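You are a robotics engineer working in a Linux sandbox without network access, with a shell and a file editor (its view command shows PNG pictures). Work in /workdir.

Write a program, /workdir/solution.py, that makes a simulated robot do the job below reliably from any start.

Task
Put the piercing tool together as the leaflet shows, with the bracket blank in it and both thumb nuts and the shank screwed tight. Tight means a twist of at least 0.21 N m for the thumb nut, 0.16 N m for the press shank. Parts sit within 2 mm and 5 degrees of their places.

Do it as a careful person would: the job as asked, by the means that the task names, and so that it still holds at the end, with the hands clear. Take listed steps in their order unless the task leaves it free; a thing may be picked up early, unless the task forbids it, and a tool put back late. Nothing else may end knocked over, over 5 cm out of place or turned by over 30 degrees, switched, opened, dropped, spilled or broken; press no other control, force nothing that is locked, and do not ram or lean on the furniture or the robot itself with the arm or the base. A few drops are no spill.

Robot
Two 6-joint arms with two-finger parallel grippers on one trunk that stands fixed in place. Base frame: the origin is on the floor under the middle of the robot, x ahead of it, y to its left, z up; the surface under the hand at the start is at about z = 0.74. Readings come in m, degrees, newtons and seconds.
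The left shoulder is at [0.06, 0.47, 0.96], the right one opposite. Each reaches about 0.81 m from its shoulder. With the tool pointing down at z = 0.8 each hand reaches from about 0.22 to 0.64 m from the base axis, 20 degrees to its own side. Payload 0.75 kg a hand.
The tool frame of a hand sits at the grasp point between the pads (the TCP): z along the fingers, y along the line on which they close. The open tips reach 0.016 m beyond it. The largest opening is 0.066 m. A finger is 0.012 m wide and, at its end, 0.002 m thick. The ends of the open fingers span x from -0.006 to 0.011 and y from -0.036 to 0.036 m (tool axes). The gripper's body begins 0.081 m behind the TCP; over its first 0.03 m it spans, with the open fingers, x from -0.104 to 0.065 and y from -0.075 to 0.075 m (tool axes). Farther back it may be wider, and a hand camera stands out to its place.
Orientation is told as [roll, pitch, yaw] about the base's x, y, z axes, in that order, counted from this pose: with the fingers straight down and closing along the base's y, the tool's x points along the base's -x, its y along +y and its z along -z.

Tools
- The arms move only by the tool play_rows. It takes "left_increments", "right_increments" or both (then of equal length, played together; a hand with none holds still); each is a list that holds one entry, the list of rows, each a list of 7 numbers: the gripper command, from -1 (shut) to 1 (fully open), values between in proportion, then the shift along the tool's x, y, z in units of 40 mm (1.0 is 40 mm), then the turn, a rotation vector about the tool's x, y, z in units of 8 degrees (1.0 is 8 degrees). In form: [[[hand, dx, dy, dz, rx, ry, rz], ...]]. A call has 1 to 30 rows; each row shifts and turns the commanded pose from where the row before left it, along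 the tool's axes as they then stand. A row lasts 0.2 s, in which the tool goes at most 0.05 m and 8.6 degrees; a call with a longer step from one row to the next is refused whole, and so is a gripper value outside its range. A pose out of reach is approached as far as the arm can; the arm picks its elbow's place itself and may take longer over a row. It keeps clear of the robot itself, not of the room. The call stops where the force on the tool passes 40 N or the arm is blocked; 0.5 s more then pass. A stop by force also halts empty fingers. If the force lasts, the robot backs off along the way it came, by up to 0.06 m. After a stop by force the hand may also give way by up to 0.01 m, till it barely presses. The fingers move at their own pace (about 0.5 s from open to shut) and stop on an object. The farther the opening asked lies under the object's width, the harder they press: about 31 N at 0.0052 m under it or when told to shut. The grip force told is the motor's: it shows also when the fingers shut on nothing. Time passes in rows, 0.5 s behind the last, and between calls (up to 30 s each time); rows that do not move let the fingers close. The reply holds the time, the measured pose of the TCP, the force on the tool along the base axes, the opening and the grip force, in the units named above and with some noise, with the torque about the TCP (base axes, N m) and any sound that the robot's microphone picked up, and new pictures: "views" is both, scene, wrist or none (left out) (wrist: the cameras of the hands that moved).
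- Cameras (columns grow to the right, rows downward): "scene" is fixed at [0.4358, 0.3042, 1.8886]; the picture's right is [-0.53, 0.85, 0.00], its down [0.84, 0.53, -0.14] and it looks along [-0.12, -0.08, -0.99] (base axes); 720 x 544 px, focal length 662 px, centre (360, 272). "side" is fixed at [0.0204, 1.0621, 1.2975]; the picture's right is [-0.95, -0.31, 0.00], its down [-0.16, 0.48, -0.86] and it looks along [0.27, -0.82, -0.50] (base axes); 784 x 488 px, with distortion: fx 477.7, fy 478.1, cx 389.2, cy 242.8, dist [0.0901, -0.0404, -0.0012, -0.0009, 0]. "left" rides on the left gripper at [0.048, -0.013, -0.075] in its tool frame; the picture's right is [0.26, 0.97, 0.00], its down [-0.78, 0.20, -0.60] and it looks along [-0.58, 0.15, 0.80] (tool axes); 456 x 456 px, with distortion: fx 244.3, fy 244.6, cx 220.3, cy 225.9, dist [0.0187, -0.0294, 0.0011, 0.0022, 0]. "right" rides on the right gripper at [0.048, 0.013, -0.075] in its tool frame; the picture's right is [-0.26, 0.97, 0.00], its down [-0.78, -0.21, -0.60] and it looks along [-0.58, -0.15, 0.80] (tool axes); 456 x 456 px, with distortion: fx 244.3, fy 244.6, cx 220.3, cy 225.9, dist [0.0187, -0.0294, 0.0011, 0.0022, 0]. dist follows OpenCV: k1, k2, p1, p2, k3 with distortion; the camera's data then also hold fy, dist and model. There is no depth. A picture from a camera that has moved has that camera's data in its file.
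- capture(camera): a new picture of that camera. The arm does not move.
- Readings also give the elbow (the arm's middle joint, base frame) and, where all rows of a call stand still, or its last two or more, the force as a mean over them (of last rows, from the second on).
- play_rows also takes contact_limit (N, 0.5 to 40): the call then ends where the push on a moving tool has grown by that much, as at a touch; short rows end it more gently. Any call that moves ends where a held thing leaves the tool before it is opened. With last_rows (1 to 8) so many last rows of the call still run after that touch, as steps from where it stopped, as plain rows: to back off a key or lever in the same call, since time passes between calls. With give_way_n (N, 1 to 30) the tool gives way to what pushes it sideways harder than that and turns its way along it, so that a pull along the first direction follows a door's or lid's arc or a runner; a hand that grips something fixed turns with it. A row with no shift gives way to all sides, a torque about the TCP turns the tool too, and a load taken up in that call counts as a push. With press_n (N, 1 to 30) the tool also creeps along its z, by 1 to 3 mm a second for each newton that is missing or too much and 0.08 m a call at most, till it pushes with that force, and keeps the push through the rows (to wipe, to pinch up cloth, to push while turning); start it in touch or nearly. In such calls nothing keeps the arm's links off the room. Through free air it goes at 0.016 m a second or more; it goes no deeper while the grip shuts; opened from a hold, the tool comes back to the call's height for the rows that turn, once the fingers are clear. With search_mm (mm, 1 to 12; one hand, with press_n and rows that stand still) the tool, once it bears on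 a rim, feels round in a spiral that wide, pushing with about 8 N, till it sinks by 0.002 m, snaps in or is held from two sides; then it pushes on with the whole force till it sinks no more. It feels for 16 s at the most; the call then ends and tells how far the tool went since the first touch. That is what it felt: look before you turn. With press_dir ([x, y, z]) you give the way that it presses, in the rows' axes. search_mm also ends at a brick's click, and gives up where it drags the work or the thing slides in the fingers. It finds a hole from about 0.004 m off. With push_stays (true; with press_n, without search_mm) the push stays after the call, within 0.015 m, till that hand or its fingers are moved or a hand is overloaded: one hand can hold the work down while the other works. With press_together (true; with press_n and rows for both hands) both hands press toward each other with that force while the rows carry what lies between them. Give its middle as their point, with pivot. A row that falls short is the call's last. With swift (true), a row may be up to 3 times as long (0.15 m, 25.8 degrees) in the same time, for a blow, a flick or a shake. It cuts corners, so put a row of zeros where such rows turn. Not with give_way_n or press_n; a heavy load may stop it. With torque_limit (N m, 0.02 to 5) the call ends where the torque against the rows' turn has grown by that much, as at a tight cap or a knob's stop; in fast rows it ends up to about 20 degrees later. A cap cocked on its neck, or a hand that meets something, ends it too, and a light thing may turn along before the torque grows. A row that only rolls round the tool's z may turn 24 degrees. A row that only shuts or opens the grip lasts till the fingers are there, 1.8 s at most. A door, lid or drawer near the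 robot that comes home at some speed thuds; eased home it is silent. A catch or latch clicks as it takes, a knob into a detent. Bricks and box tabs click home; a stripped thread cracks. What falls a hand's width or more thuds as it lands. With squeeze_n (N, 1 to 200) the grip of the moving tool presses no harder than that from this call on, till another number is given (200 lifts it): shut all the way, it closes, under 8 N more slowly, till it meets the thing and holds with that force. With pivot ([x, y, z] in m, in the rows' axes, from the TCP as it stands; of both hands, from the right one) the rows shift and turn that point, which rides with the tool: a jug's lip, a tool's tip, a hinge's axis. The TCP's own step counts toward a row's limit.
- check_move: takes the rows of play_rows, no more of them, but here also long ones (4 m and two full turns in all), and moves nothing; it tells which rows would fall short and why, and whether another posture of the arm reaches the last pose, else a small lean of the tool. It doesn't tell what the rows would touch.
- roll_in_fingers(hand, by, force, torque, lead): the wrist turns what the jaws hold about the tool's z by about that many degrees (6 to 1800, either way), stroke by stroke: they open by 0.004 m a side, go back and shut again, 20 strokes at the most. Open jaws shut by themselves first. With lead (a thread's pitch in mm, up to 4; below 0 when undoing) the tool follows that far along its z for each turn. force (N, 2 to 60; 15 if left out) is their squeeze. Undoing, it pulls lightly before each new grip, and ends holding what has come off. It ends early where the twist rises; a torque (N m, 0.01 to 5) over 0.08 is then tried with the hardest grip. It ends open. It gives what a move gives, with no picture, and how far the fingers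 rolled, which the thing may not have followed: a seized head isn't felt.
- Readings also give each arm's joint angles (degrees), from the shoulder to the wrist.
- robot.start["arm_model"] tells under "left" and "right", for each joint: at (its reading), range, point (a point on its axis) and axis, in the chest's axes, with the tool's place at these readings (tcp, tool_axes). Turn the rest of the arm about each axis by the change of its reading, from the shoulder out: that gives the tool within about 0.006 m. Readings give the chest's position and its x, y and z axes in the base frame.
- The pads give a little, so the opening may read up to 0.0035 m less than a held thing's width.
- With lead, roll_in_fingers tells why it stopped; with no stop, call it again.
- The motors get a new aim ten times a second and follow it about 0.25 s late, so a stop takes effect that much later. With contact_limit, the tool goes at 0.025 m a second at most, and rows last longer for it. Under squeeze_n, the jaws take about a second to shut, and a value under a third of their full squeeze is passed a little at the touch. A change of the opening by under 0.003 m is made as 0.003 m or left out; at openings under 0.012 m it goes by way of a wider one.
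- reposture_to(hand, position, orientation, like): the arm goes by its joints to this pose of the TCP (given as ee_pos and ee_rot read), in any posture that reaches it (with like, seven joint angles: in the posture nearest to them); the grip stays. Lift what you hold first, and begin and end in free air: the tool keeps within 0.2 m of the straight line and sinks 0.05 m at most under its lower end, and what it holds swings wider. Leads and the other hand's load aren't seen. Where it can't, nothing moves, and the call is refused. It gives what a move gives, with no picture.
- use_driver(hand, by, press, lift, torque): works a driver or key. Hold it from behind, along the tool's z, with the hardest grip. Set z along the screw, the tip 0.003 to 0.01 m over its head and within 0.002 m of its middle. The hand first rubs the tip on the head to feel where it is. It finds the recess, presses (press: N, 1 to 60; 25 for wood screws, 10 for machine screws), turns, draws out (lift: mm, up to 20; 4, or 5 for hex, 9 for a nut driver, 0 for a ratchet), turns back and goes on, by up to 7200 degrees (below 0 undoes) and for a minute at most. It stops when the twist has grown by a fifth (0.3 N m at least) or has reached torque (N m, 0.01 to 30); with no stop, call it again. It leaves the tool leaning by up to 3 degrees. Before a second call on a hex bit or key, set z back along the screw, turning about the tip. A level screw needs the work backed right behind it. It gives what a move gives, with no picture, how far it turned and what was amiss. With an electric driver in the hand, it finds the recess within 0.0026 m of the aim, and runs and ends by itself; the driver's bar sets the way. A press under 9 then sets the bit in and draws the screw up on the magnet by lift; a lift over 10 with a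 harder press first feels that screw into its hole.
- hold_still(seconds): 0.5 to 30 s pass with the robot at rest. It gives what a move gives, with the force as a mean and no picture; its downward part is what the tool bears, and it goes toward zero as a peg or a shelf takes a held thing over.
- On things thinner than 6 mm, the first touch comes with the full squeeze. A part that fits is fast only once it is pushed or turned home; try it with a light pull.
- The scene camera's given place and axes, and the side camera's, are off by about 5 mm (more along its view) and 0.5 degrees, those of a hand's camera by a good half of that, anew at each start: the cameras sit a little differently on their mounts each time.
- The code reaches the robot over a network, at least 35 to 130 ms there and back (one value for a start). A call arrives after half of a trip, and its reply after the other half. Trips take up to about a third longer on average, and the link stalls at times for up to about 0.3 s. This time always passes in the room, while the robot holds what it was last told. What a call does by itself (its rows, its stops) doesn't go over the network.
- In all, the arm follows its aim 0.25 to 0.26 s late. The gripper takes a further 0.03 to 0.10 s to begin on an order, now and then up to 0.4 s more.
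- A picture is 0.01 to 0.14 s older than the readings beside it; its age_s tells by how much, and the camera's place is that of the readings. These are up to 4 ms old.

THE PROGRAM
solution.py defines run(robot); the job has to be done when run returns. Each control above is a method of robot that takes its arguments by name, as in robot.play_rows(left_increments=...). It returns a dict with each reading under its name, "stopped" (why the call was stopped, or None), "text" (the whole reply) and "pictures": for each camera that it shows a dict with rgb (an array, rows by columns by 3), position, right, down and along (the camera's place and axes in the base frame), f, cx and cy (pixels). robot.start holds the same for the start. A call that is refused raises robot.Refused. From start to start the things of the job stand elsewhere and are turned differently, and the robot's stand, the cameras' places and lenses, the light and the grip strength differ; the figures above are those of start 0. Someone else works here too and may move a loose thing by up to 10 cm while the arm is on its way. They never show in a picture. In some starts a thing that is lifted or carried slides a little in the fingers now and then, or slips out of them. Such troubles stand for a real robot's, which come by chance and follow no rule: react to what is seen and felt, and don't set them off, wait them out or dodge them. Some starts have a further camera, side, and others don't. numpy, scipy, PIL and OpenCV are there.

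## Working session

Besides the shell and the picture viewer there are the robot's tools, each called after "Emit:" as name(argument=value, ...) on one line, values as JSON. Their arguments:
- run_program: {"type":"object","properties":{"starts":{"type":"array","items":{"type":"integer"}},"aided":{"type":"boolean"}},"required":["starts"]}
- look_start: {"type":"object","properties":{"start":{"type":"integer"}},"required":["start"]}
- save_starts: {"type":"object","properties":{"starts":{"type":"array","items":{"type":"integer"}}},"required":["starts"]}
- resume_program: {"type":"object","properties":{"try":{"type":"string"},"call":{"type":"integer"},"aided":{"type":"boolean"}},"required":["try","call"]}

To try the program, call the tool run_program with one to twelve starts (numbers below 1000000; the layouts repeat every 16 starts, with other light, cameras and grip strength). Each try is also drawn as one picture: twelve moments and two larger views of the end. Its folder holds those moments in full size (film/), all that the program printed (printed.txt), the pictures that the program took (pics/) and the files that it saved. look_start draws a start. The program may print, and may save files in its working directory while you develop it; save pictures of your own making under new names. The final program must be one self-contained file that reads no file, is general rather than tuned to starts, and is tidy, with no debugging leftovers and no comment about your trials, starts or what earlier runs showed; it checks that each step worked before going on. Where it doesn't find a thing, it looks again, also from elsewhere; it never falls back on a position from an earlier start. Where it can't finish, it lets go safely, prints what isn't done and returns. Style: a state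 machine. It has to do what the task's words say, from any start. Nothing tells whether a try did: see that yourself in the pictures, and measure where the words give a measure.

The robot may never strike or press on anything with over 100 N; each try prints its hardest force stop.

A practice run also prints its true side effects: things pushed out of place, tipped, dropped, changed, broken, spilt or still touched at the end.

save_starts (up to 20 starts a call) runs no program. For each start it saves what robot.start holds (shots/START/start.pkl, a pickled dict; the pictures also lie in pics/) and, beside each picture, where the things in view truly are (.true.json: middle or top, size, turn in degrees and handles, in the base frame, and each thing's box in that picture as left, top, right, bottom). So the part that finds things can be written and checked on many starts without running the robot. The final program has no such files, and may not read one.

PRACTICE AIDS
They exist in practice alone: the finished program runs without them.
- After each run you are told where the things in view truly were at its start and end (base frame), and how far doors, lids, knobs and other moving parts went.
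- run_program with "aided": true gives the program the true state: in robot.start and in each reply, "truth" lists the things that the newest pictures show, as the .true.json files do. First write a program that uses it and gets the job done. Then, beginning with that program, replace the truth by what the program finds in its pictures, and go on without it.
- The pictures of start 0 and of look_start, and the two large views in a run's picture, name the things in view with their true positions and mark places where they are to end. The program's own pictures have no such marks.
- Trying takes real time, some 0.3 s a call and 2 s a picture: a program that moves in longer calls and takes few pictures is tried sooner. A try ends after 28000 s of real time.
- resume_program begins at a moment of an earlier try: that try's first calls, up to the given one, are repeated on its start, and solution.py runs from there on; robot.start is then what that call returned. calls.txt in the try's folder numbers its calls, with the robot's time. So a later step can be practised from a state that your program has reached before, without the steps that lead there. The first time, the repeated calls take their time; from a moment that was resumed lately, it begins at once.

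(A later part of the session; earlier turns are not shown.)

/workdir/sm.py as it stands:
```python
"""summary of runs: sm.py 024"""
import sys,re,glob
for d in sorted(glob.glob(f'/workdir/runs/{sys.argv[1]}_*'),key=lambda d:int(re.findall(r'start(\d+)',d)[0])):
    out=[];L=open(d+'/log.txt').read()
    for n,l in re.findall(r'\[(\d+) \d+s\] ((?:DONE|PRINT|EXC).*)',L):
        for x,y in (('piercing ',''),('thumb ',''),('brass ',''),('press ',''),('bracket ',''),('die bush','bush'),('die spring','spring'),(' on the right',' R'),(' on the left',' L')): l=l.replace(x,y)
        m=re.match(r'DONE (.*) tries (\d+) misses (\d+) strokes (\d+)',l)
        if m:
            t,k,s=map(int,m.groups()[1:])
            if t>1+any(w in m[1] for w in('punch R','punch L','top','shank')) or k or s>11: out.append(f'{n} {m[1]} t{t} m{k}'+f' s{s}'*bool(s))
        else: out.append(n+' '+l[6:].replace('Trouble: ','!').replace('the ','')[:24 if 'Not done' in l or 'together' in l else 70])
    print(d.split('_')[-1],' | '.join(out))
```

```bash
cd /workdir && cat src/s25_parts.py src/s27_kinds.py src/s55_clear.py src/s45_arm.py
```

```text
# ------------------------------------------------------------------ the things of the job (mm)

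POST_X, PUNCH_X = 84.0, 41.2


def base_shape():
    shape = Shape(3).box(-109.75, 109.75, -44.85, 44.85, 1.3, 17.5)
    for end in (1, -1):
        x = end * POST_X
        shape.cone(17.5, 6, 97.9, 6, x, rims=(False, False)).cone(97.9, 6, 101.1, 3.95, x, rims=(False, False))
        shape.cone(101.1, 3.95, 113.7, 3.95, x, rims=(False, False)).cone(113.7, 3.95, 115.7, 2.95, x, rims=(False, True))
        shape.circle(end * PUNCH_X, 0, 18, 3.8)
        shape.box(end * 109.75, end * 131.6, -11.8, 11.8, 1.3, 6.45).cone(6.45, 4.3, 8.9, 4.3, end * 122, rims=(False, True))
        shape.prism(rectangle(end * 64.9, end * 70, -14, 14, 18), rectangle(end * 66.35, end * 70, -14, 14, 24.75))
        for side in (1, -1):
            shape.prism(rectangle(end * 34, end * 58, side * 23, side * 30, 18),
                        rectangle(end * 34, end * 58, side * 24.35, side * 30, 24.75))
    return shape


def die_plate_shape():
    shape = Shape(2).box(-63.75, 63.75, -21.7, 21.7, 0, 12.2).box(-31.3, 31.3, -9, 9, 12.2, 30.2)
    shape.prism(rectangle(-31.3, 31.3, -9, 9, 30.2), rectangle(-29.35, 29.35, -9, 9, 33.15))
    for end in (1, -1):
        shape.circle(end * PUNCH_X, 0, 12.2, 8.6)
        for side in (1, -1):
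            shape.prism(rectangle(end * 17, end * 28, side * 6.35, side * 9, 33.15),
                        rectangle(end * 17, end * 28, side * 8, side * 9, 37.95))
    return shape


def blank_shape():
    def sheet(corners, thickness):
        shape.solid(np.vstack([corners, np.array(corners) - thickness]))

    shape, top, foot = Shape(1.5), 21.0, 1.8
    strip, tab = rectangle(-33, 33, -5.7, 5.7, top), rectangle(4, 12, 5.7, 10.3, top)
    sheet(strip, [0, 0, 1])
    sheet(tab, [0, 0, 1])
    sheet([(x, 10.3, z) for x in (4, 12) for z in (12, top)], [0, 1, 0])
    shape.loop(strip).line(tab[2], tab[3])
    for x in (4, 12):
        shape.line((x, 5.7, top), (x, 10.3, top)).line((x, 10.3, top), (x, 10.3, 12))
    for end in (1, -1):
        sheet([(end * 33.2, y, z) for y in (-5.7, 5.7) for z in (0, top)], [end, 0, 0])
        sheet(rectangle(end * 33, end * 44, -7.5, 7.5, foot), [0, 0, foot])
        sheet(rectangle(end * 42.8, end * 52.3, -16, 16, foot), [0, 0, foot])
        for side in (1, -1):
            ear = np.array([(52.9, 8), (52.9, 14.45), (50.9, 16.45), (44.4, 16.45), (42.4, 14.45), (42.4, 9)]) * [end, side]
            for a, b in zip(ear, ear[1:]):
                shape.line((*a, foot), (*b, foot))
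            shape.line((end * 33, side * 5.7, top), (end * 33.8, side * 5.7, foot))
            shape.line((end * 35, side * 7.7, foot), (end * 40, side * 7.7, foot))
            shape.circle(end * 47.8, side * 11.6, foot, 1.93)
    return shape


def plate_shape(half_width, height, holes):
    shape = Shape(3).box(-99.8, 99.8, -half_width, half_width, 0, height)
    for x, radius in holes:
        shape.circle(x, 0, height, radius).circle(-x, 0, height, radius)
    return shape


def tube_shape(height, radius, bore):
    return Shape(1.2).cone(0, radius, height, radius).circle(0, 0, height, bore)


def punch_shape():
    shape = Shape(1, shading=0.6).cone(0, 2.2, 5, 2.2, rims=(True, False)).cone(5, 2.2, 9, 3.9, rims=(False, False))
    shape.cone(9, 3.9, 38, 3.9, rims=(False, False)).cone(38, 6.9, 47, 6.9, rims=(True, False))
    return shape.cone(47, 6.9, 48, 6.1, rims=(False, True))


def nut_shape():
    return Shape(1.2).cone(0, 7, 4.7, 7, rims=(False, False)).cone(4.7, 14.6, 14.6, 14.6).circle(0, 0, 14.6, 4.15)


def shank_shape():
    shape = Shape(1.5).cone(0, 13.2, 26, 13.2).cone(26, 10.1, 34, 10.1, rims=(False, False))
    return shape.cone(34, 13.2, 42.4, 13.2, rims=(True, False)).cone(42.4, 13.2, 44, 11.6, rims=(False, True))


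def leaflet_shape():
    board = np.array([(-210, -72, 1), (210, -72, 1), (210, 45, 287), (-210, 45, 287)], float)
    return Shape(8).loop(board).solid(np.vstack([board, board + [0, 4, 0]])).solid(
        [(x, y, z) for x in (-200, 200) for y, z in ((-66, 0), (72, 0), (10, 190))])


def finger_shape(opening):
    """Both fingers in the tool's frame."""
    shape = Shape(2)
    for side in (1, -1):
        y = opening / MM / 2
        tip = rectangle(-1.9, 8.4, side * y, side * (y + 0.1), 16.5)
        knuckle = rectangle(-20, 18, side * (y + 4.9), side * (y + 25.3), -35)
        for a, b in zip(tip, knuckle):
            shape.line(a, b)
        shape.line(tip[0], tip[1]).solid(np.vstack([tip, knuckle]))
        for x in (-10, 8.6):
            shape.line((1.9, side * (y + 1.7), -1.4), (x, side * (y + 4.9), -35))
        shape.solid(np.vstack([knuckle, rectangle(-26, 18, side * (y + 4), side * (y + 30), -70)]))
    return shape


class Rest:
    """A way of resting on the table: the thing's pose there, and the turn after which it looks the same."""

    def __init__(self, period, R=None, shift=(0, 0, 0)):
        self.period = period * DEG
        self.pose = pose(R, np.array(shift) * MM)

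    def at(self, x, y, yaw):
        return pose(rot_z(yaw), (x, y, TABLE)) @ self.pose

    def place_of(self, T):
        spot = T @ inverse(self.pose)
        return spot[0, 3], spot[1, 3], np.arctan2(spot[1, 0], spot[0, 0])


def lying(height, radius, period=360):
    return Rest(period, rot_y(90 * DEG), (-height / 2, 0, radius))


WIDEST, PAD_MIDDLE, PAD_HALF_WIDTH, TIPS = 66 * MM, 3.25 * MM, 5.15 * MM, 16.5 * MM
SLIGHT_LEANS = [0] + [way * lean for lean in (3, 6, 10, 15, 20, 26, 32, 38, 44) for way in (1, -1)]
ALL_LEANS = SLIGHT_LEANS + [way * lean for lean in (50, 56, 70, 80, 90, 100, 110) for way in (1, -1)]
SIDE_ON_LEANS = [lean for lean in ALL_LEANS if not -40 < lean < 60]  # the hand's camera sees a slender part from the side


class Grip:
    """How a part is held (mm): across y of one of the frames, so deep past the middle, the fingers nowhere below lowest.

    A grip that fits may take the part right to its seat.
    """

    def __init__(self, width, middle, depth, lowest, on_axis=False, leans=SLIGHT_LEANS, frames=(np.eye(4),), fits=True):
        self.width, self.fits = width * MM, fits
        self.to_take, self.to_let_go = np.minimum(np.array([width + 9, max(width + 5, 23)]) * MM, WIDEST)
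        self.pad = np.array([1.2 * MM if on_axis else PAD_MIDDLE, 0, TIPS - depth * MM])
        self.tools = np.array([frame @ self._tool(lean * DEG, middle * MM, lowest * MM) for frame in frames for lean in leans])

    def _tool(self, lean, middle, lowest):
        """The tool's pose when it leans so far about the line on which the fingers close."""
        R = rot_y(lean) @ TOOL_DOWN
        T = pose(R, middle * UP - R @ self.pad)
        tips = carry(T, [(PAD_MIDDLE + side * PAD_HALF_WIDTH, 0, TIPS) for side in (1, -1)])
        return raised(T, max(0.0, lowest - tips[:, 2].min()))


def frames_at(xs, yaws=(0,), rest=Rest(0)):
    """Frames for a grip: so far along x and so turned on the table, with the part at that rest."""
    return [inverse(rest.pose) @ pose(rot_z(yaw * DEG), (x * MM, 0, 0)) for x in xs for yaw in yaws]


class Kind:
    """A kind of thing; least_share of its outline has to be seen, and its shape is right to within rough (mm).

    Its other grip is for awkward places; by its ends it can be drawn nearer.
    """

    def __init__(self, name, shape, colour, rests, grip=None, other_grip=None, ends=None, weight=0.0, least_share=0.5, rough=0.15):
        self.name, self.shape, self.colour, self.rests = name, shape, colour, rests
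        self.grip, self.grips, self.ends = grip, [grip, other_grip] if other_grip else [grip], ends
        self.weight, self.least_share = weight, least_share
        self.roughness = spread_of(rough, min(2.0, 0.5 * rough * MM / shape.radius / DEG))
        self.period = rests[0].period
        self.round = self.period == 0


LEAFLET = Kind("leaflet", leaflet_shape(), "steel", [Rest(360)], rough=5)
BASE = Kind("base", base_shape(), "steel", [Rest(180)], rough=0.2)
BLOCK = Kind("wooden block", Shape(2).box(-45, 45, -20, 20, 0, 28).circle(24, 0, 28, 4.25).circle(-24, 0, 28, 4.25),
             "orange", [Rest(180)], least_share=0.4, rough=0.6)
DIE_PLATE = Kind("die plate", die_plate_shape(), "steel", [Rest(180)], Grip(18, 22, 7, 14.5),
                 Grip(62.6, 26, 4, 19, leans=ALL_LEANS, frames=frames_at((0,), (-90, 90))), ends=Grip(43.6, 6.5, 4, 2, frames=frames_at((-52, 52))),
                 weight=7, rough=0.25)
BUSH = Kind("die bush", tube_shape(14, 8, 2.5), "steel", [Rest(0), lying(14, 8, 180)], Grip(16, 10.5, 2.5, 7.7, leans=ALL_LEANS))
BLANK = Kind("bracket blank", blank_shape(), "steel", [Rest(360)], Grip(11.5, 20, 3.6, 16.3, frames=frames_at((-5,), (0, 180))),
             least_share=0.42, rough=0.2)
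SPACER = Kind("brass spacer", tube_shape(20, 11, 6.5), "brass", [Rest(0), lying(20, 11, 180)], Grip(22, 15, 4, 10, leans=ALL_LEANS))
SPRING = Kind("die spring", tube_shape(38, 11.5, 6.5), "red", [Rest(0), lying(38, 11.5, 180)],
              Grip(23, 28, 7, 18, leans=ALL_LEANS), least_share=0.45, rough=0.3)
PUNCH_PLATE = Kind("punch plate", plate_shape(19.85, 9.85, [(POST_X, 6.75), (PUNCH_X, 4.45)]), "steel", [Rest(180)],
                   Grip(40, 5.5, 4, 1.5), ends=Grip(40, 5.5, 4, 1.5, frames=frames_at((-88, -45, 45, 88))), weight=6.2, rough=0.25)
PUNCH_LYING, SHANK_LYING = Rest(360, rot_y(84 * DEG), (-24, 0, 3)), lying(44, 13.2)
PUNCH = Kind("piercing punch", punch_shape(), "steel", [Rest(0), PUNCH_LYING], Grip(14, 43, 3, 37, leans=SIDE_ON_LEANS),
             Grip(48, 4.5, 4, 0.6, frames=frames_at((0,), (-90, 90), PUNCH_LYING), fits=False), least_share=0.33, rough=0.3)
TOP_PLATE = Kind("top plate", plate_shape(19.75, 15, [(POST_X, 6.65)]).cone(15, 4, 25, 4, rims=(False, True)), "steel", [Rest(180)],
                 Grip(40, 8, 6, 2), Grip(8, 20.5, 4, 16, leans=(-44, -32, -15, 15, 32, 44), frames=frames_at((0,), range(0, 180, 30)), fits=False),
                 weight=3.5, rough=0.25)
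NUT = Kind("thumb nut", nut_shape(), "brass", [Rest(0)], Grip(29.4, 9.5, 6, 3.5, on_axis=True), least_share=0.45)
SHANK = Kind("press shank", shank_shape(), "steel", [Rest(0), SHANK_LYING], Grip(26, 20, 8, 8, on_axis=True, leans=ALL_LEANS),
             Grip(44, 13, 6, 2, frames=frames_at((0,), (-90, 90), SHANK_LYING), fits=False), weight=1.6)
KINDS = [LEAFLET, BASE, BLOCK, DIE_PLATE, BUSH, BLANK, SPACER, SPRING, PUNCH_PLATE, PUNCH, TOP_PLATE, NUT, SHANK]
TWINS = {PUNCH_PLATE: TOP_PLATE, TOP_PLATE: PUNCH_PLATE}
HOST_PLACES = {host: pose(p=z * MM * UP) for host, z in ((BASE, 0), (DIE_PLATE, 18), (PUNCH_PLATE, 76.4), (TOP_PLATE, 86))}


class Step:
    """A part's seat on a host that is there already (mm).

    Its guide takes it entry over the seat; from drop over the seat it is let go, or screwed down to the torque.
    It comes down so far outside the seat, where something stands close by on the inside.
    """

    def __init__(self, kind, host, x, z, entry, drop=0.0, torque=None, outside=0.0):
        self.kind, self.host, self.torque = kind, host, torque
        self.seat = pose(p=np.array([x, 0, z]) * MM)
        self.place = HOST_PLACES[host] @ self.seat
        self.entry, self.drop, self.outside = entry * MM, drop * MM, np.sign(x) * outside * MM
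        self.name = kind.name + ("" if x == 0 else " on the right" if x > 0 else " on the left")


def pair(kind, host, x, z, **options):
    return [Step(kind, host, end * x, z, **options) for end in (1, -1)]


STEPS = [Step(DIE_PLATE, BASE, 0, 18, entry=6.75),
         *pair(BUSH, DIE_PLATE, PUNCH_X, 0, entry=12.2, drop=7, outside=5),
         Step(BLANK, DIE_PLATE, 0, 14, entry=19.15, drop=4.2),
         *pair(SPACER, BASE, POST_X, 18, entry=97.7),
         *pair(SPRING, BASE, POST_X, 38, entry=77.7),
         Step(PUNCH_PLATE, BASE, 0, 76.4, entry=39.3),
         *pair(PUNCH, PUNCH_PLATE, PUNCH_X, -28, entry=38, drop=2.5),
         Step(TOP_PLATE, BASE, 0, 86, entry=29.7),
         *pair(NUT, BASE, POST_X, 101, entry=14.7, drop=8, torque=0.21),
         Step(SHANK, TOP_PLATE, 0, 15, entry=10.3, drop=7, torque=0.16)]


# ------------------------------------------------------------------ keeping clear of things

FAR_ENOUGH = 30 * MM


def lattice(first, second, *counts):
    """Points all through the solid between two rectangles."""
    u, v, w = (grid.reshape(-1, 1) for grid in np.meshgrid(*[np.linspace(0, 1, n) for n in counts]))
    a, b, c, d = first[:, None] * (1 - w) + second[:, None] * w
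    return ((a * (1 - u) + b * u) * (1 - v) + (d * (1 - u) + c * u) * v) * MM


def hand_points(side, opening):
    """Points all over a hand in the tool's frame, and the margin that each has to keep."""
    y, camera = opening / MM / 2, -13 if side == "left" else 13
    fingers, body = [], []
    for s in (1, -1):
        knuckle = rectangle(-20, 18, s * (y + 4.9), s * (y + 25.3), -35)
        fingers.append(lattice(rectangle(-1.9, 8.4, s * y, s * (y + 2.5), 16.5), knuckle, 3, 2, 10))
        body.append(lattice(rectangle(-26, 28, s * (y + 9), s * (y + 28), -48),
                            rectangle(-28, 15, s * (y + 9), s * (y + 32), -75), 4, 2, 3))
    for (x0, x1, y0, y1, z0, z1), counts in (((-37, 30, -75, 75, -81, -81), (7, 11, 1)),
                                             ((38, 65, camera - 10, camera + 10, -68, -90), (3, 3, 2)),
                                             ((-113, -60, -22, 22, -96, -134), (4, 4, 2)),
                                             ((-38, 30, -35, 35, -110, -230), (2, 3, 5))):
        body.append(lattice(rectangle(x0, x1, y0, y1, z0), rectangle(x0, x1, y0, y1, z1), *counts))
    fingers, body = np.vstack(fingers), np.vstack(body)
    return np.vstack([fingers, body]), np.concatenate([np.zeros(len(fingers)), np.full(len(body), 3 * MM)])


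def part_points(shape):
    return np.vstack([shape.corners, shape.points[::4]])


def carry_all(poses, points):
    return (points @ poses[:, :3, :3].transpose(0, 2, 1) + poses[:, None, :3, 3]).astype(np.float32)


def room_by_trunk(side, tools):
    """How far the hand stays from where the robot holds it off its trunk, which it does as if the fingers were open."""
    points = hand_points(side, WIDEST)[0]
    ahead, above = (tools[:, axis, :3] @ points.T + tools[:, axis, 3:] - TRUNK.corners[:, axis].max() for axis in (0, 2))
    return np.hypot(np.maximum(ahead, 0), np.maximum(above, 0)).min(1) - 15 * MM


class Obstacles:
    """Solids, each continued straight down to the table: what is clear of them can be reached from above."""

    def __init__(self, bodies):
        self.groups = []
        for shape, T, margin in bodies:
            solids = []
            for corners, _ in shape.solids:
                tops = carry(T, corners)
                planes = ConvexHull(np.vstack([tops, tops * [1, 1, 0]])).equations
                solids.append((np.unique(planes.round(6), axis=0) - [0, 0, 0, margin]).astype(np.float32))
            corners = carry(T, shape.corners)
            self.groups.append(((corners.min(0) - margin) * [1, 1, 0], corners.max(0) + margin, solids))

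    def gaps(self, points, far=FAR_ENOUGH):
        """The distance of each point from the nearest solid, told up to far."""
        flat = points.reshape(-1, 3)
        gaps, least, most = np.full(len(flat), far, np.float32), flat.min(0) - far, flat.max(0) + far
        x, y, z = np.ascontiguousarray(flat.T)
        for low, high, solids in self.groups:
            if (low < most).all() and (high > least).all():
                near = np.nonzero((z < high[2] + far) & (x > low[0] - far) & (x < high[0] + far)
                                  & (y > low[1] - far) & (y < high[1] + far))[0]
                close = flat[near].T
                gaps[near] = np.min([gaps[near]] + [(planes[:, :3] @ close + planes[:, 3:]).max(0) for planes in solids], 0)
        return gaps.reshape(points.shape[:-1])

    def crowding(self, side, opening, tools, least=0.5 * MM):
        """What it costs to have the hand at each of the poses: infinity where it keeps less than the least gap."""
        points, margins = hand_points(side, opening)
        points = carry_all(tools, points)
        gaps, by_trunk = self.gaps(points, 12 * MM), room_by_trunk(side, tools)
        closeness = np.maximum(1 - (gaps - margins) / (8 * MM), 0) ** 2
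        over_table = (points[..., 2] - TABLE - 2.5 * margins).min(1)
        costs = 2 * closeness.max(1) ** 2 + 0.1 * closeness.sum(1) + 4 * np.maximum(1 - by_trunk / (12 * MM), 0) ** 2
        return np.where((gaps.min(1) < least) | (over_table < 0.3 * MM) | (by_trunk < 0), np.inf, costs)


# ------------------------------------------------------------------ driving an arm

ROW_SHIFT, ROW_TURN, ROWS_PER_CALL = 40 * MM, 8 * DEG, 30
SAG = np.array([0, 0.16, 0.14, 0.5, 0.5, 0]) * DEG  # for each N m of load
PLAY, PLAY_UNDER_LOAD = np.array([[0.27, 0.22, 0.2, 0, 0, 0], [0, 0.07, 0.09, 0, 0, 0]]) * DEG
LEARNING = np.array([0.7, 0.7, 0.7, 0.35, 0.35, 0.35])
MOST_BIAS = np.array([1, 1.2, 1.6, 2, 2, 2]) * DEG  # beyond that, something is in the way
UNMOVED = np.array([0.04, 0.04, 0.05, 0, 0, 0]) * DEG


class Arm:
    """Moves one arm, in the terms of its own readings, and makes up for the sag and the play of its joints.

    A joint follows its aim only once that leads it by the joint's play. What the joints are off beyond that is
    learnt as bias. The commanded pose is kept count of, since rows only tell how it is to change.
    """

    def __init__(self, robot, side):
        self.robot, self.side = robot, side
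        self.grip, self.payload = 1.0, 0.0
        self.bias, self.heading = np.zeros(6), np.zeros(6)
        self.note(robot.start)
        self.aim, self.aim_known = self.joints, False

    def note(self, reply):
        side = self.side
        mirror = -1 if side == "left" else 1
        q = np.radians(reply[side + "_joint angles"])[[0, 1, 3, 4, 5, 6]] * [mirror, 1, 1, mirror, 1, mirror]
        told = pose(Rotation.from_euler("xyz", reply[side + "_ee_rot"], degrees=True).as_matrix() @ TOOL_DOWN,
                    reply[side + "_ee_pos"])
        weights = np.array([8, 8, 8, 1, 1, 1])
        J = jacobian(side, q) * weights[:, None]
        self.joints = q + np.linalg.solve(J.T @ J + np.eye(6), J.T @ (weights * between(tool_at(side, q), told)))
        self.opening = reply[side + "_opening"]
        self.force = np.array(reply[side + "_contact_force"], float)
        self.reply = reply

    def _aim_for(self, q, heading):
        load = gravity_load(self.side, q) - 1.3 * self.payload * jacobian(self.side, q)[2]
        return q - SAG * load - self.bias + heading * (PLAY + PLAY_UNDER_LOAD * np.abs(load))

    def softness(self):
        """How far the tool stays over its aim for each newton that holds it up."""
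        return 1.3 * SAG @ jacobian(self.side, self.joints)[2] ** 2

    def guess_aim(self):
        """For after a call that has moved the commanded pose by itself."""
        self.aim, self.aim_known = self._aim_for(self.joints, 0), False

    def reset_aim(self):
        """Commands the present aim outright; for free air."""
        T = tool_at(self.side, self.aim)
        self.note(self.robot.reposture_to(
            hand=self.side, position=T[:3, 3].tolist(), like=self.reply[self.side + "_joint angles"],
            orientation=Rotation.from_matrix(T[:3, :3] @ TOOL_DOWN).as_euler("xyz", degrees=True).tolist()))
        self.bias, self.aim_known = np.zeros(6), True

    def _timed(self, path, pace):
        """One point of path for each row: at most pace apart, and closer at both ends."""
        path = np.vstack([self.joints, path])
        poses = [tool_at(self.side, q) for q in path]
        steps = np.array([between(A, B) for A, B in zip(poses, poses[1:])])
        spans = np.max([np.linalg.norm(steps[:, :3], axis=1), np.linalg.norm(steps[:, 3:], axis=1) * pace / (7.5 * DEG),
                        np.abs(np.diff(path, axis=0)).max(1) * pace / (9 * DEG)], 0)
        along = np.concatenate([[0], np.cumsum(spans + 1e-9)])
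        for count in range(1, 400):
            sizes = np.minimum(np.minimum(np.arange(count) + 1, count - np.arange(count)) * 12 * MM, pace)
            if sizes.sum() >= along[-1]:
                break
        marks = np.cumsum(sizes) * along[-1] / sizes.sum()
        return np.stack([np.interp(marks, along, joint) for joint in path.T], 1)

    def _rows_along(self, path):
        """For each row: the row, the aim that it leads to and the joints that are then due."""
        rows, last, due, self.heading = [], self.aim, self.joints, np.zeros(6)
        for q in path:
            moves = np.abs(q - due) >= UNMOVED
            self.heading = np.where(moves, np.sign(q - due), self.heading)
            due = np.where(moves, q, due)
            aim = self._aim_for(due, self.heading)
            step = between(tool_at(self.side, last), tool_at(self.side, aim))
            count = int(max(length(step[:3]) / (1.2 * ROW_SHIFT), length(step[3:]) / (1.05 * ROW_TURN))) + 1
            aims = np.linspace(last, aim, count + 1)
            for start, end in zip(aims, aims[1:]):
                A = tool_at(self.side, start)
                step = between(A, tool_at(self.side, end))
                row = np.concatenate([[self.grip], step[:3] @ A[:3, :3] / ROW_SHIFT, step[3:] @ A[:3, :3] / ROW_TURN])
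                rows.append((row.tolist(), end, due))
            last = aim
        return rows

    def play(self, rows, **options):
        self.note(self.robot.play_rows(**{self.side + "_increments": [rows]}, **options))
        return self.reply["stopped"]

    def follow(self, path, pace=36 * MM, **options):
        """Passes along the joints of path; returns why it was stopped, or None."""
        plan = self._rows_along(self._timed(path, pace))
        for first in range(0, len(plan), ROWS_PER_CALL):
            rows, aims, dues = zip(*plan[first:first + ROWS_PER_CALL])
            stopped = self.play(list(rows), **options)
            if stopped or "out of reach" in self.reply["text"] or np.abs(self.joints - dues[-1]).max() > 8 * DEG:
                self.guess_aim()
                return stopped or "the " + self.side + " arm fell short"
            self.aim = aims[-1]
        self.bias = np.clip(self.bias + LEARNING * (self.joints - dues[-1]), -MOST_BIAS, MOST_BIAS)
        return None

    def relax(self):
        """Aims at where the arm is, so that no joint presses on."""
        self.follow([self.joints])

    def roll(self, angle):
        """Turns the last joint alone; returns why it was stopped, or None."""
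        count = int(abs(angle) / (21 * DEG)) + 1
        stopped = self.play([[self.grip, 0.0, 0.0, 0.0, 0.0, 0.0, angle / count / ROW_TURN]] * count)
        self.aim = self.aim + [0, 0, 0, 0, 0, angle]
        if stopped:
            self.guess_aim()
        return stopped

    @property
    def twist(self):
        """The torque (N m) with which the wrist turns clockwise, as seen along the fingers."""
        return -tool_at(self.side, self.joints)[:3, 2] @ self.reply[self.side + "_ft_torque"]

    def grips(self, width):
        return -4.5 * MM < self.opening - width < 2.5 * MM

    def set_opening(self, opening, **options):
        self.grip = float(np.clip(2 * opening / WIDEST - 1, -1, 1))
        self.rest(**options)

    def rest(self, rows=1, **options):
        return self.play([[self.grip] + [0.0] * 6] * rows, **options)

    def capture(self):
        """A picture from the hand's camera, taken once the arm has come to rest."""
        for _ in range(4):
            before = tool_at(self.side, self.joints)
            self.rest(views="wrist")
            if length(between(before, tool_at(self.side, self.joints))[:3]) < 1.5 * MM:
                break
        return Picture(self.reply["pictures"][self.side])
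```

```bash
cd /workdir && cat ed.py t_x.py t_plan.py t_all.py && cat dev.py | head -120 && ls runs && python sm.py 027
```

```text
def sub(f,a,b,n=1):
    import glob
    f=glob.glob('/workdir/src/'+f+'*.py')[0] if f[0]=='s' and f[1].isdigit() else f
    s=open(f).read();assert s.count(a)>=1,(f,a);assert n==0 or s.count(a)==1,('many',f,a);open(f,'w').write(s.replace(a,b))
def between_marks(f,a,b,new):
    import glob
    f=glob.glob('/workdir/src/'+f+'*.py')[0] if f[0]=='s' and f[1].isdigit() else f
    s=open(f).read();i=s.index(a);j=s.index(b,i+1) if b else len(s);open(f,'w').write(s[:i]+new+s[j:])
from t_plan import *
for s,i in((2,12),(2,13),(2,14),(14,14),(14,13)):
    b=bench_for(s,i);st=STEPS[i];t=[t for t in b.loose() if t.kind is st.kind][0];g=st.kind.grip;p=Planner(b,t,st)
    if s==14: base=b.first(BASE);base.lay(b.room,base.rest,(.436,.005,-90*DEG),1,1);p=Planner(b,t,st)
    for side in SIDES:
        c=p.seat_costs(side,g,g.tools);o=[]
        for k in np.argsort([abs(lean(x)) for x in g.tools],kind='stable'):
            L=lean(g.tools[k])
            if abs(L)>75 or not np.isfinite(c[k].min()): continue
            j=c[k].argmin();T=np.array([raised(b.seat_of(st)@spins(st.kind,True)[j]@pose(rot_z(-a*DEG)),.0035)@g.tools[k] for a in range(-170,171,5)]);q=joints_for(side,T)
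            lim=np.minimum(q-LOWEST_JOINTS,HIGHEST_JOINTS-q).min(1)>3*DEG
            pts=hand_points(side,g.to_take)[0];free=b.obstacles(but=t).gaps(carry_all(T,pts[pts[:,2]<0])).min(1)>.006
            def span(f): return 5*(np.append(f[33::-1],False).argmin()+np.append(f[35:],False).argmin())
            o.append('%.0f:c%.1f L%.1f %d/%d/%d/%d'%(L,c[k].min(),shoulder_load(q[34],0),span(lim&free),span(lim&free&(q[:,2]>32*DEG)),span(lim&free&(q[:,2]>32*DEG)&(shoulder_load(q,0)<12.8)),span(lim&free&(q[:,2]>32*DEG)&(shoulder_load(q,0)<12.5))))
        if o: print(s,st.name,side,' | '.join(o[:9]))
import build; build.build('core.py')
from dev import *
import json
from t_find import truth
G.log=open('/dev/null','w')
def places(s):
    f=f'v/places{s}.pk'
    if not os.path.exists(f):
        for s2 in (s,s+16,s+32):
            if not os.path.exists(f'shots/{s2}'): continue
            d=pickle.load(open(f'shots/{s2}/start.pkl','rb'));r=FakeRobot();r.start=d
            b=Bench(r);P=Picture(d['pictures']['scene']);b.survey(View(b,b.scene_camera,P))
            if b.first(BASE): break
        pickle.dump(([(t.kind.name,t.kind.rests.index(t.rest),t.place) for t in b.things],MAP_POINTS[b.top][:,0].max()),open(f,'wb'))
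    return pickle.load(open(f,'rb'))
def bench_for(s,upto):
    d=pickle.load(open(f'shots/{s}/start.pkl','rb'));r=FakeRobot();r.start=d
    b=Bench(r);F,far=places(s);K={k.name:k for k in KINDS}
    for n,r,p in F:
        if n in('base','wooden block'): b.things.append(Thing(b.room,K[n],K[n].rests[r],p,1,1))
    L=[x['centre'] for x in truth(s) if x['name']=='leaflet']
    if s in(6,14): b.things=[t for t in b.things if t.kind is not BASE]
    if not b.first(BASE): b.things.append(Thing(b.room,BASE,BASE.rests[0],(L[0][0]-.21,L[0][1]+.02*(s==6),-90*DEG),1,1))
    for x in truth(s):
        k=K[x['name']];r=k.rests[x['tilt']>45];yaw=x['yaw']*DEG
        b.things.append(Thing(b.room,k,r,(*x['centre'][:2],yaw-90*DEG*(k is PUNCH)+np.pi*(k is SHANK)),1,1))
    b.unseen[:]=False;b.top|=WORK_AREA&(MAP_POINTS[...,0]<far)
    base=b.first(BASE)
    if base is None: return None
    for st in STEPS[:upto]:
        c=[t for t in b.loose() if t.kind is st.kind]
        t=c[0] if c else Thing(b.room,st.kind,st.kind.rests[0],(0,0,0),1,1)
        if not c: b.things.append(t)
        t.put(base,inverse(base.pose)@b.fitted(st.host).pose@st.seat,spread_of(.3,.3))
    return b
YO=0
def lean(g): return np.arctan2(-g[0,2],-g[2,2])/DEG
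if __name__=='__main__':
  for s in map(int,sys.argv[1:]):
    b=bench_for(s,9);out=[]
    for t in b.loose():
        if t.kind is PUNCH:
                p=Planner(b,t,STEPS[9]);L=np.array([lean(g) for g in p.grasps]);sc=np.array([p.seat_costs(h,p.grasps).min(1) for h in SIDES]);tk=np.array([p._taking_costs(h).min(1) for h in SIDES])
                f=lambda m:'%4.1f'%((sc+tk)[:,m].min())
                out.append(f'{tname(t)[6:]} side {f(L<-46)} end {f(L>25)}')
    print(s,np.round(b.first(BASE).place[:2],2)*1e3,'|'.join(out),'|| seat L R',sc[:,L==L[np.abs(L+50).argmin()]].T,sc[:,L>45].min(1))
from t_plan import *
for s in map(int,sys.argv[1:]):
    out=[];b0=bench_for(s,0);t0=time.process_time()
    f=lambda t,l:tname(t)+(':%.0f'%l.cost+'s'*bool(l.stop)+'k'*bool(l.skew)+'o'*(l.grip is not t.kind.grip) if l else ':NONE')
    for i in (0,1,3,4,6,8,9,11,12,14):
        b=bench_for(s,i);st=STEPS[i]
        for t in b.loose():
            if t.kind is st.kind:
                l=Planner(b,t,st).first_leg()
                if l is None or l.cost>17.5 or l.grip is not t.kind.grip: out.append(f(t,l))
        for t in b0.loose():
            if t.kind is st.kind and i:
                l=Planner(b0,t,st,(),STEPS[:i]).early_leg()
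                if l: out.append('EARLY '+f(t,l))
    print(s,'%.0fs'%(time.process_time()-t0),' '.join(out),flush=True)
"""development wrapper: logs, overlays, checkpoints"""
import sys,os,pickle,time,traceback,io,glob
sys.path.insert(0,'/workdir')
import core
from core import *
np.set_printoptions(precision=1,suppress=True,linewidth=200)
U=np.array([1e3]*3+[1/DEG]*3)
class G: calls=0; t=0; log=None; views=[]; n=0; job=None; truth=None; rec=[]
def log(*a):
    s=' '.join(str(x) for x in a)
    if G.log: G.log.write(f'[{G.calls} {G.t:.0f}s] {s}\n');G.log.flush()
    else: print(s)
class Proxy:
    def __init__(s,r): s._r=r;s.start=r.start;s.Refused=r.Refused
    def __getattr__(s,n):
        f=getattr(s._r,n)
        def g(**k):
            G.calls+=1;o=f(**k);G.t=o.get('t',G.t)
            ex=[l for l in o['text'].split('\n') if not l.startswith(('t:','left_','right_','chest','left joints','right joints')) and l.strip()]
            ex=[l for l in ex if 'as much as was asked' not in l]
            if ex and n!='capture': log('   reply',n,ex)
            if o.get('truth'): G.truth=o['truth']
            return o
        return g
CONST={}
def consts():
    for k in core.KINDS:
        CONST['k'+k.name]=k
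        for i,g in enumerate(k.grips+[k.ends]):
            if g: CONST[f'g{k.name}{i}']=g
        for i,r in enumerate(k.rests): CONST[f'r{k.name}{i}']=r
    for i,s in enumerate(core.STEPS): CONST[f's{i}']=s
consts();IDS={id(v):k for k,v in CONST.items()}
class Pk(pickle.Pickler):
    def persistent_id(s,o):
        if isinstance(o,Proxy) or getattr(o,'is_robot',0) is True: return 'robot'
        if isinstance(o,dict) and 'text' in o and 'stopped' in o: return 'reply'
        if isinstance(o,np.ndarray) and o.shape==MAP_SIZE and o.dtype==bool: return ('m',np.packbits(o).tobytes())
        return IDS.get(id(o))
def save(o,f):
    import zlib;b=io.BytesIO();Pk(b).dump(o);open(f,'wb').write(zlib.compress(b.getvalue(),1))
def load(f,robot=None):
    import zlib
    class Un(pickle.Unpickler):
        def persistent_load(s,p):
            if isinstance(p,tuple): return np.unpackbits(np.frombuffer(p[1],np.uint8))[:MAP_SIZE[0]*MAP_SIZE[1]].reshape(MAP_SIZE)>0
            return robot if p=='robot' else getattr(robot,'start',None) if p=='reply' else CONST[p]
    return Un(io.BytesIO(zlib.decompress(open(f,'rb').read()))).load()
def wrap(owner,name):
    def deco(g):
        f=getattr(owner,name);setattr(owner,name,lambda *a,**k:g(f,*a,**k))
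    return deco
@wrap(Picture,'__init__')
def _(f,p,d):
    f(p,d);p.data={k:v for k,v in d.items() if k!='rgb'}
@wrap(View,'__init__')
def _(f,v,*a):
    f(v,*a);v.id=G.calls;v.marks=[];flush();G.views=[v]
    if G.log and G.job: save((G.job,v.hand.side if v.hand else 'scene',v.picture.data,cv2.imencode('.png',v.picture.rgb.astype(np.uint8))[1]),f'w/v{v.id}.pk')
def overlay(v):
    a=cv2.resize(v.picture.rgb[:,:,::-1].astype(np.uint8),None,fx=2,fy=2,interpolation=cv2.INTER_CUBIC)
    a=cv2.LUT(a,(255*(np.arange(256)/255)**.75).astype(np.uint8))
    for o in v.marks:
        for p,fd in zip(o.pixels,o.found):
            x,y=np.round(2*p+.5).astype(int)
            if 0<=x<a.shape[1]-1 and 0<=y<a.shape[0]-1: a[y:y+2,x:x+2]=(0,255,0) if fd>.4 else (0,0,255)
    cv2.putText(a,str(v.id),(8,30),0,1,(0,255,255),2);return a
def flush():
    for v in G.views:
        if G.log: cv2.imwrite(f'w/o{v.id}.jpg',overlay(v),[cv2.IMWRITE_JPEG_QUALITY,92])
    G.views=[]
@wrap(View,'fit')
def _(f,v,thing,*a,**k):
    o=f(v,thing,*a,**k);v.last=o;v.first=getattr(v,'first',None) or o;return o
@wrap(View,'_accept')
def _(f,v,fr,o,r):
    v.taken=o;f(v,fr,o,r)
@wrap(View,'observe')
def _(f,v,thing,*a,**k):
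    E=thing.seen_from(v.camera)[0];v.first=v.taken=None;r=f(v,thing,*a,**k);o=v.taken or v.first
    if o:
        v.marks.append(o);R=(v.hand.pose[:3,:3].T if isinstance(thing.parent,Hand) else np.eye(3))@v.camera.pose[:3,:3]
        log(f'   see{v.id} {thing.kind.name} {r} {o.share:.2f} n{o.spans.sum():.0f} d{length(o.deviation):.1f}'+' JUMP'*bool(o.jumped),axes_change(R)@between(E,o.pose)*U)
    return r
def tname(t):
    x,y,a=t.place;return f"{t.kind.name.replace('piercing ','').replace('brass ','').replace('thumb ','').replace('wooden ','').replace('bracket ','').replace('press ','')}{'/'*t.kind.rests.index(t.rest)}({x*1e3:.0f},{y*1e3:.0f}"+(f",{a/DEG:.0f})" if t.rest.period else ")")
@wrap(Bench,'survey')
def _(f,b,v,*a,**k):
    old=list(b.things);t0=time.process_time();r=f(b,v,*a,**k)
    log(f'   survey{v.id} {time.process_time()-t0:.1f}s +',' '.join(tname(t) for t in b.things if t not in old),'-',' '.join(tname(t) for t in old if t not in b.things));return r
@wrap(Planner,'_cheapest_leg')
def _(f,p,*a,**k):
    l=f(p,*a,**k)
    log(f'   plan {tname(p.thing)}',l and f"{l.hand.side} {'' if l.grip is p.kind.grip else 'OTHER '}{'SKEW '*bool(l.skew)}lean {np.arctan2(-l.grasp[0,2],-l.grasp[2,2])/DEG:.0f} cost {l.cost:.1f} stop {l.stop and (p.kind.rests.index(l.stop[0]),np.array(l.stop[1])*[1e3,1e3,1/DEG])}");return l
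@wrap(Arm,'follow')
def _(f,h,path,*a,**k):
    q0=h.joints;r=f(h,path,*a,**k);T=tool_at(h.side,path[-1]);d=length(T[:3,3]-tool_at(h.side,q0)[:3,3])
    G.rec.append(dict(call=G.calls,side=h.side,q0=q0,goal=path[-1],q=h.joints,aim=h.aim,bias=h.bias.copy(),heading=h.heading,k=k,a=a,r=r,f=h.force))
    log(f'   move {h.side[0]} {d*1e3:.1f} off',between(T,h.read_pose)*U,'F',h.force,'b',h.bias/DEG,*k.values(),r[:18] if r else '');return r
@wrap(Arm,'set_opening')
def _(f,h,o,**k):
    r=f(h,o,**k);log(f'   grip {h.side[0]} {o*1e3:.1f} -> {h.opening*1e3:.1f}',h.reply[h.side+'_grasp_force'],k or '');return r
@wrap(Job,'swing_to')
def _(f,j,a):
    a0=j.angle;r=f(j,a);h=j.leg.hand;e=h.pose[:3,:3].T@miss(h,j.tool_on_screw(a))*1e3
    log(f'   roll {(a-a0)/DEG:.0f} -> {a/DEG:.0f} tw {h.twist:.2f} o {h.opening*1e3:.1f}',e,r or '');return r
@wrap(Arm,'rest')
def _(f,h,rows=1,**k):
    r=f(h,rows,**k)
    if rows==3: log(f'   mean {h.twist:.2f}')
    return r
@wrap(Job,'begin_step')
def _(f,j):
    t=getattr(j,'placed',None)
    if t and j.steps is not None:
        s=STEPS[len(STEPS)-len(j.steps)-1];S=j.bench.fitted(s.host).pose@s.seat
        log(f'DONE {s.name} tries {j.tries} misses {len(j.misses)} strokes {j.strokes}',between(S,t.pose)[:3]*1e3,f'tilt {tilt_of(t.pose)/DEG:.1f}')
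    f(j)
@wrap(Job,'watch_held')
def _(f,j,v):
024_start10
024_start11
024_start12
024_start13
024_start14
024_start2
024_start3
024_start5
024_start6
024_start7
024_start8
024_start9
026_start16
026_start18
026_start19
026_start23
026_start26
026_start28
026_start29
026_start31
027_start16
027_start17
027_start18
027_start20
027_start27
027_start28
027_start30
027_start34
028_start30
029_start30
start16 169 !bush is not seen in fingers | 287 Not done: bush R, bush L
start17 119 bush R t1 m1 | 1243 The tool is together, wi
start18 194 bush R t1 m4 | 476 !left arm fell short | 576 bush L t4 m3 | 790 spring R t2 m0 | 1027 punch plate t1 m4 | 1704 nut R t1 m0 s49 | 2073 nut L t1 m0 s23 | 2184 !fingers miss shank | 2308 Not done: shank
start20 815 !stopped in row 17 (left hand): held thing left tool; commanded pose i | 1064 nut L t4 m0 s9 | 1293 The tool is together, wi
start27 1053 nut L t2 m0 s9 | 1300 shank t3 m0 s9 | 1301 The tool is together, wi
start28 60 !stopped in row 28 (left hand): force on tool passed its limit at 40 N | 91 !base is not in sight | 116 !base is not in sight | 141 !base is not in sight | 166 !base is not in sight | 193 !base is not in sight | 218 !base is not in sight | 245 !base is not in sight | 270 !base is not in sight | 294 !base is not in sight | 321 !base is not in sight | 346 !base is not in sight | 370 !base is not in sight | 393 !base is not in sight | 420 !base is not in sight | 423 Not done: die plate, bus
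start30 25 !base is not in sight | 163 bush R t1 m1 | 302 Not done: bush L, blank,
start34 215 die plate t1 m4 | 333 bush L t2 m0 | 536 spring R t2 m0 | 1289 nut R t1 m0 s49 | 1604 nut L t1 m0 s22 | 2644 shank t4 m0 s80 | 2646 The tool is together, wi
```

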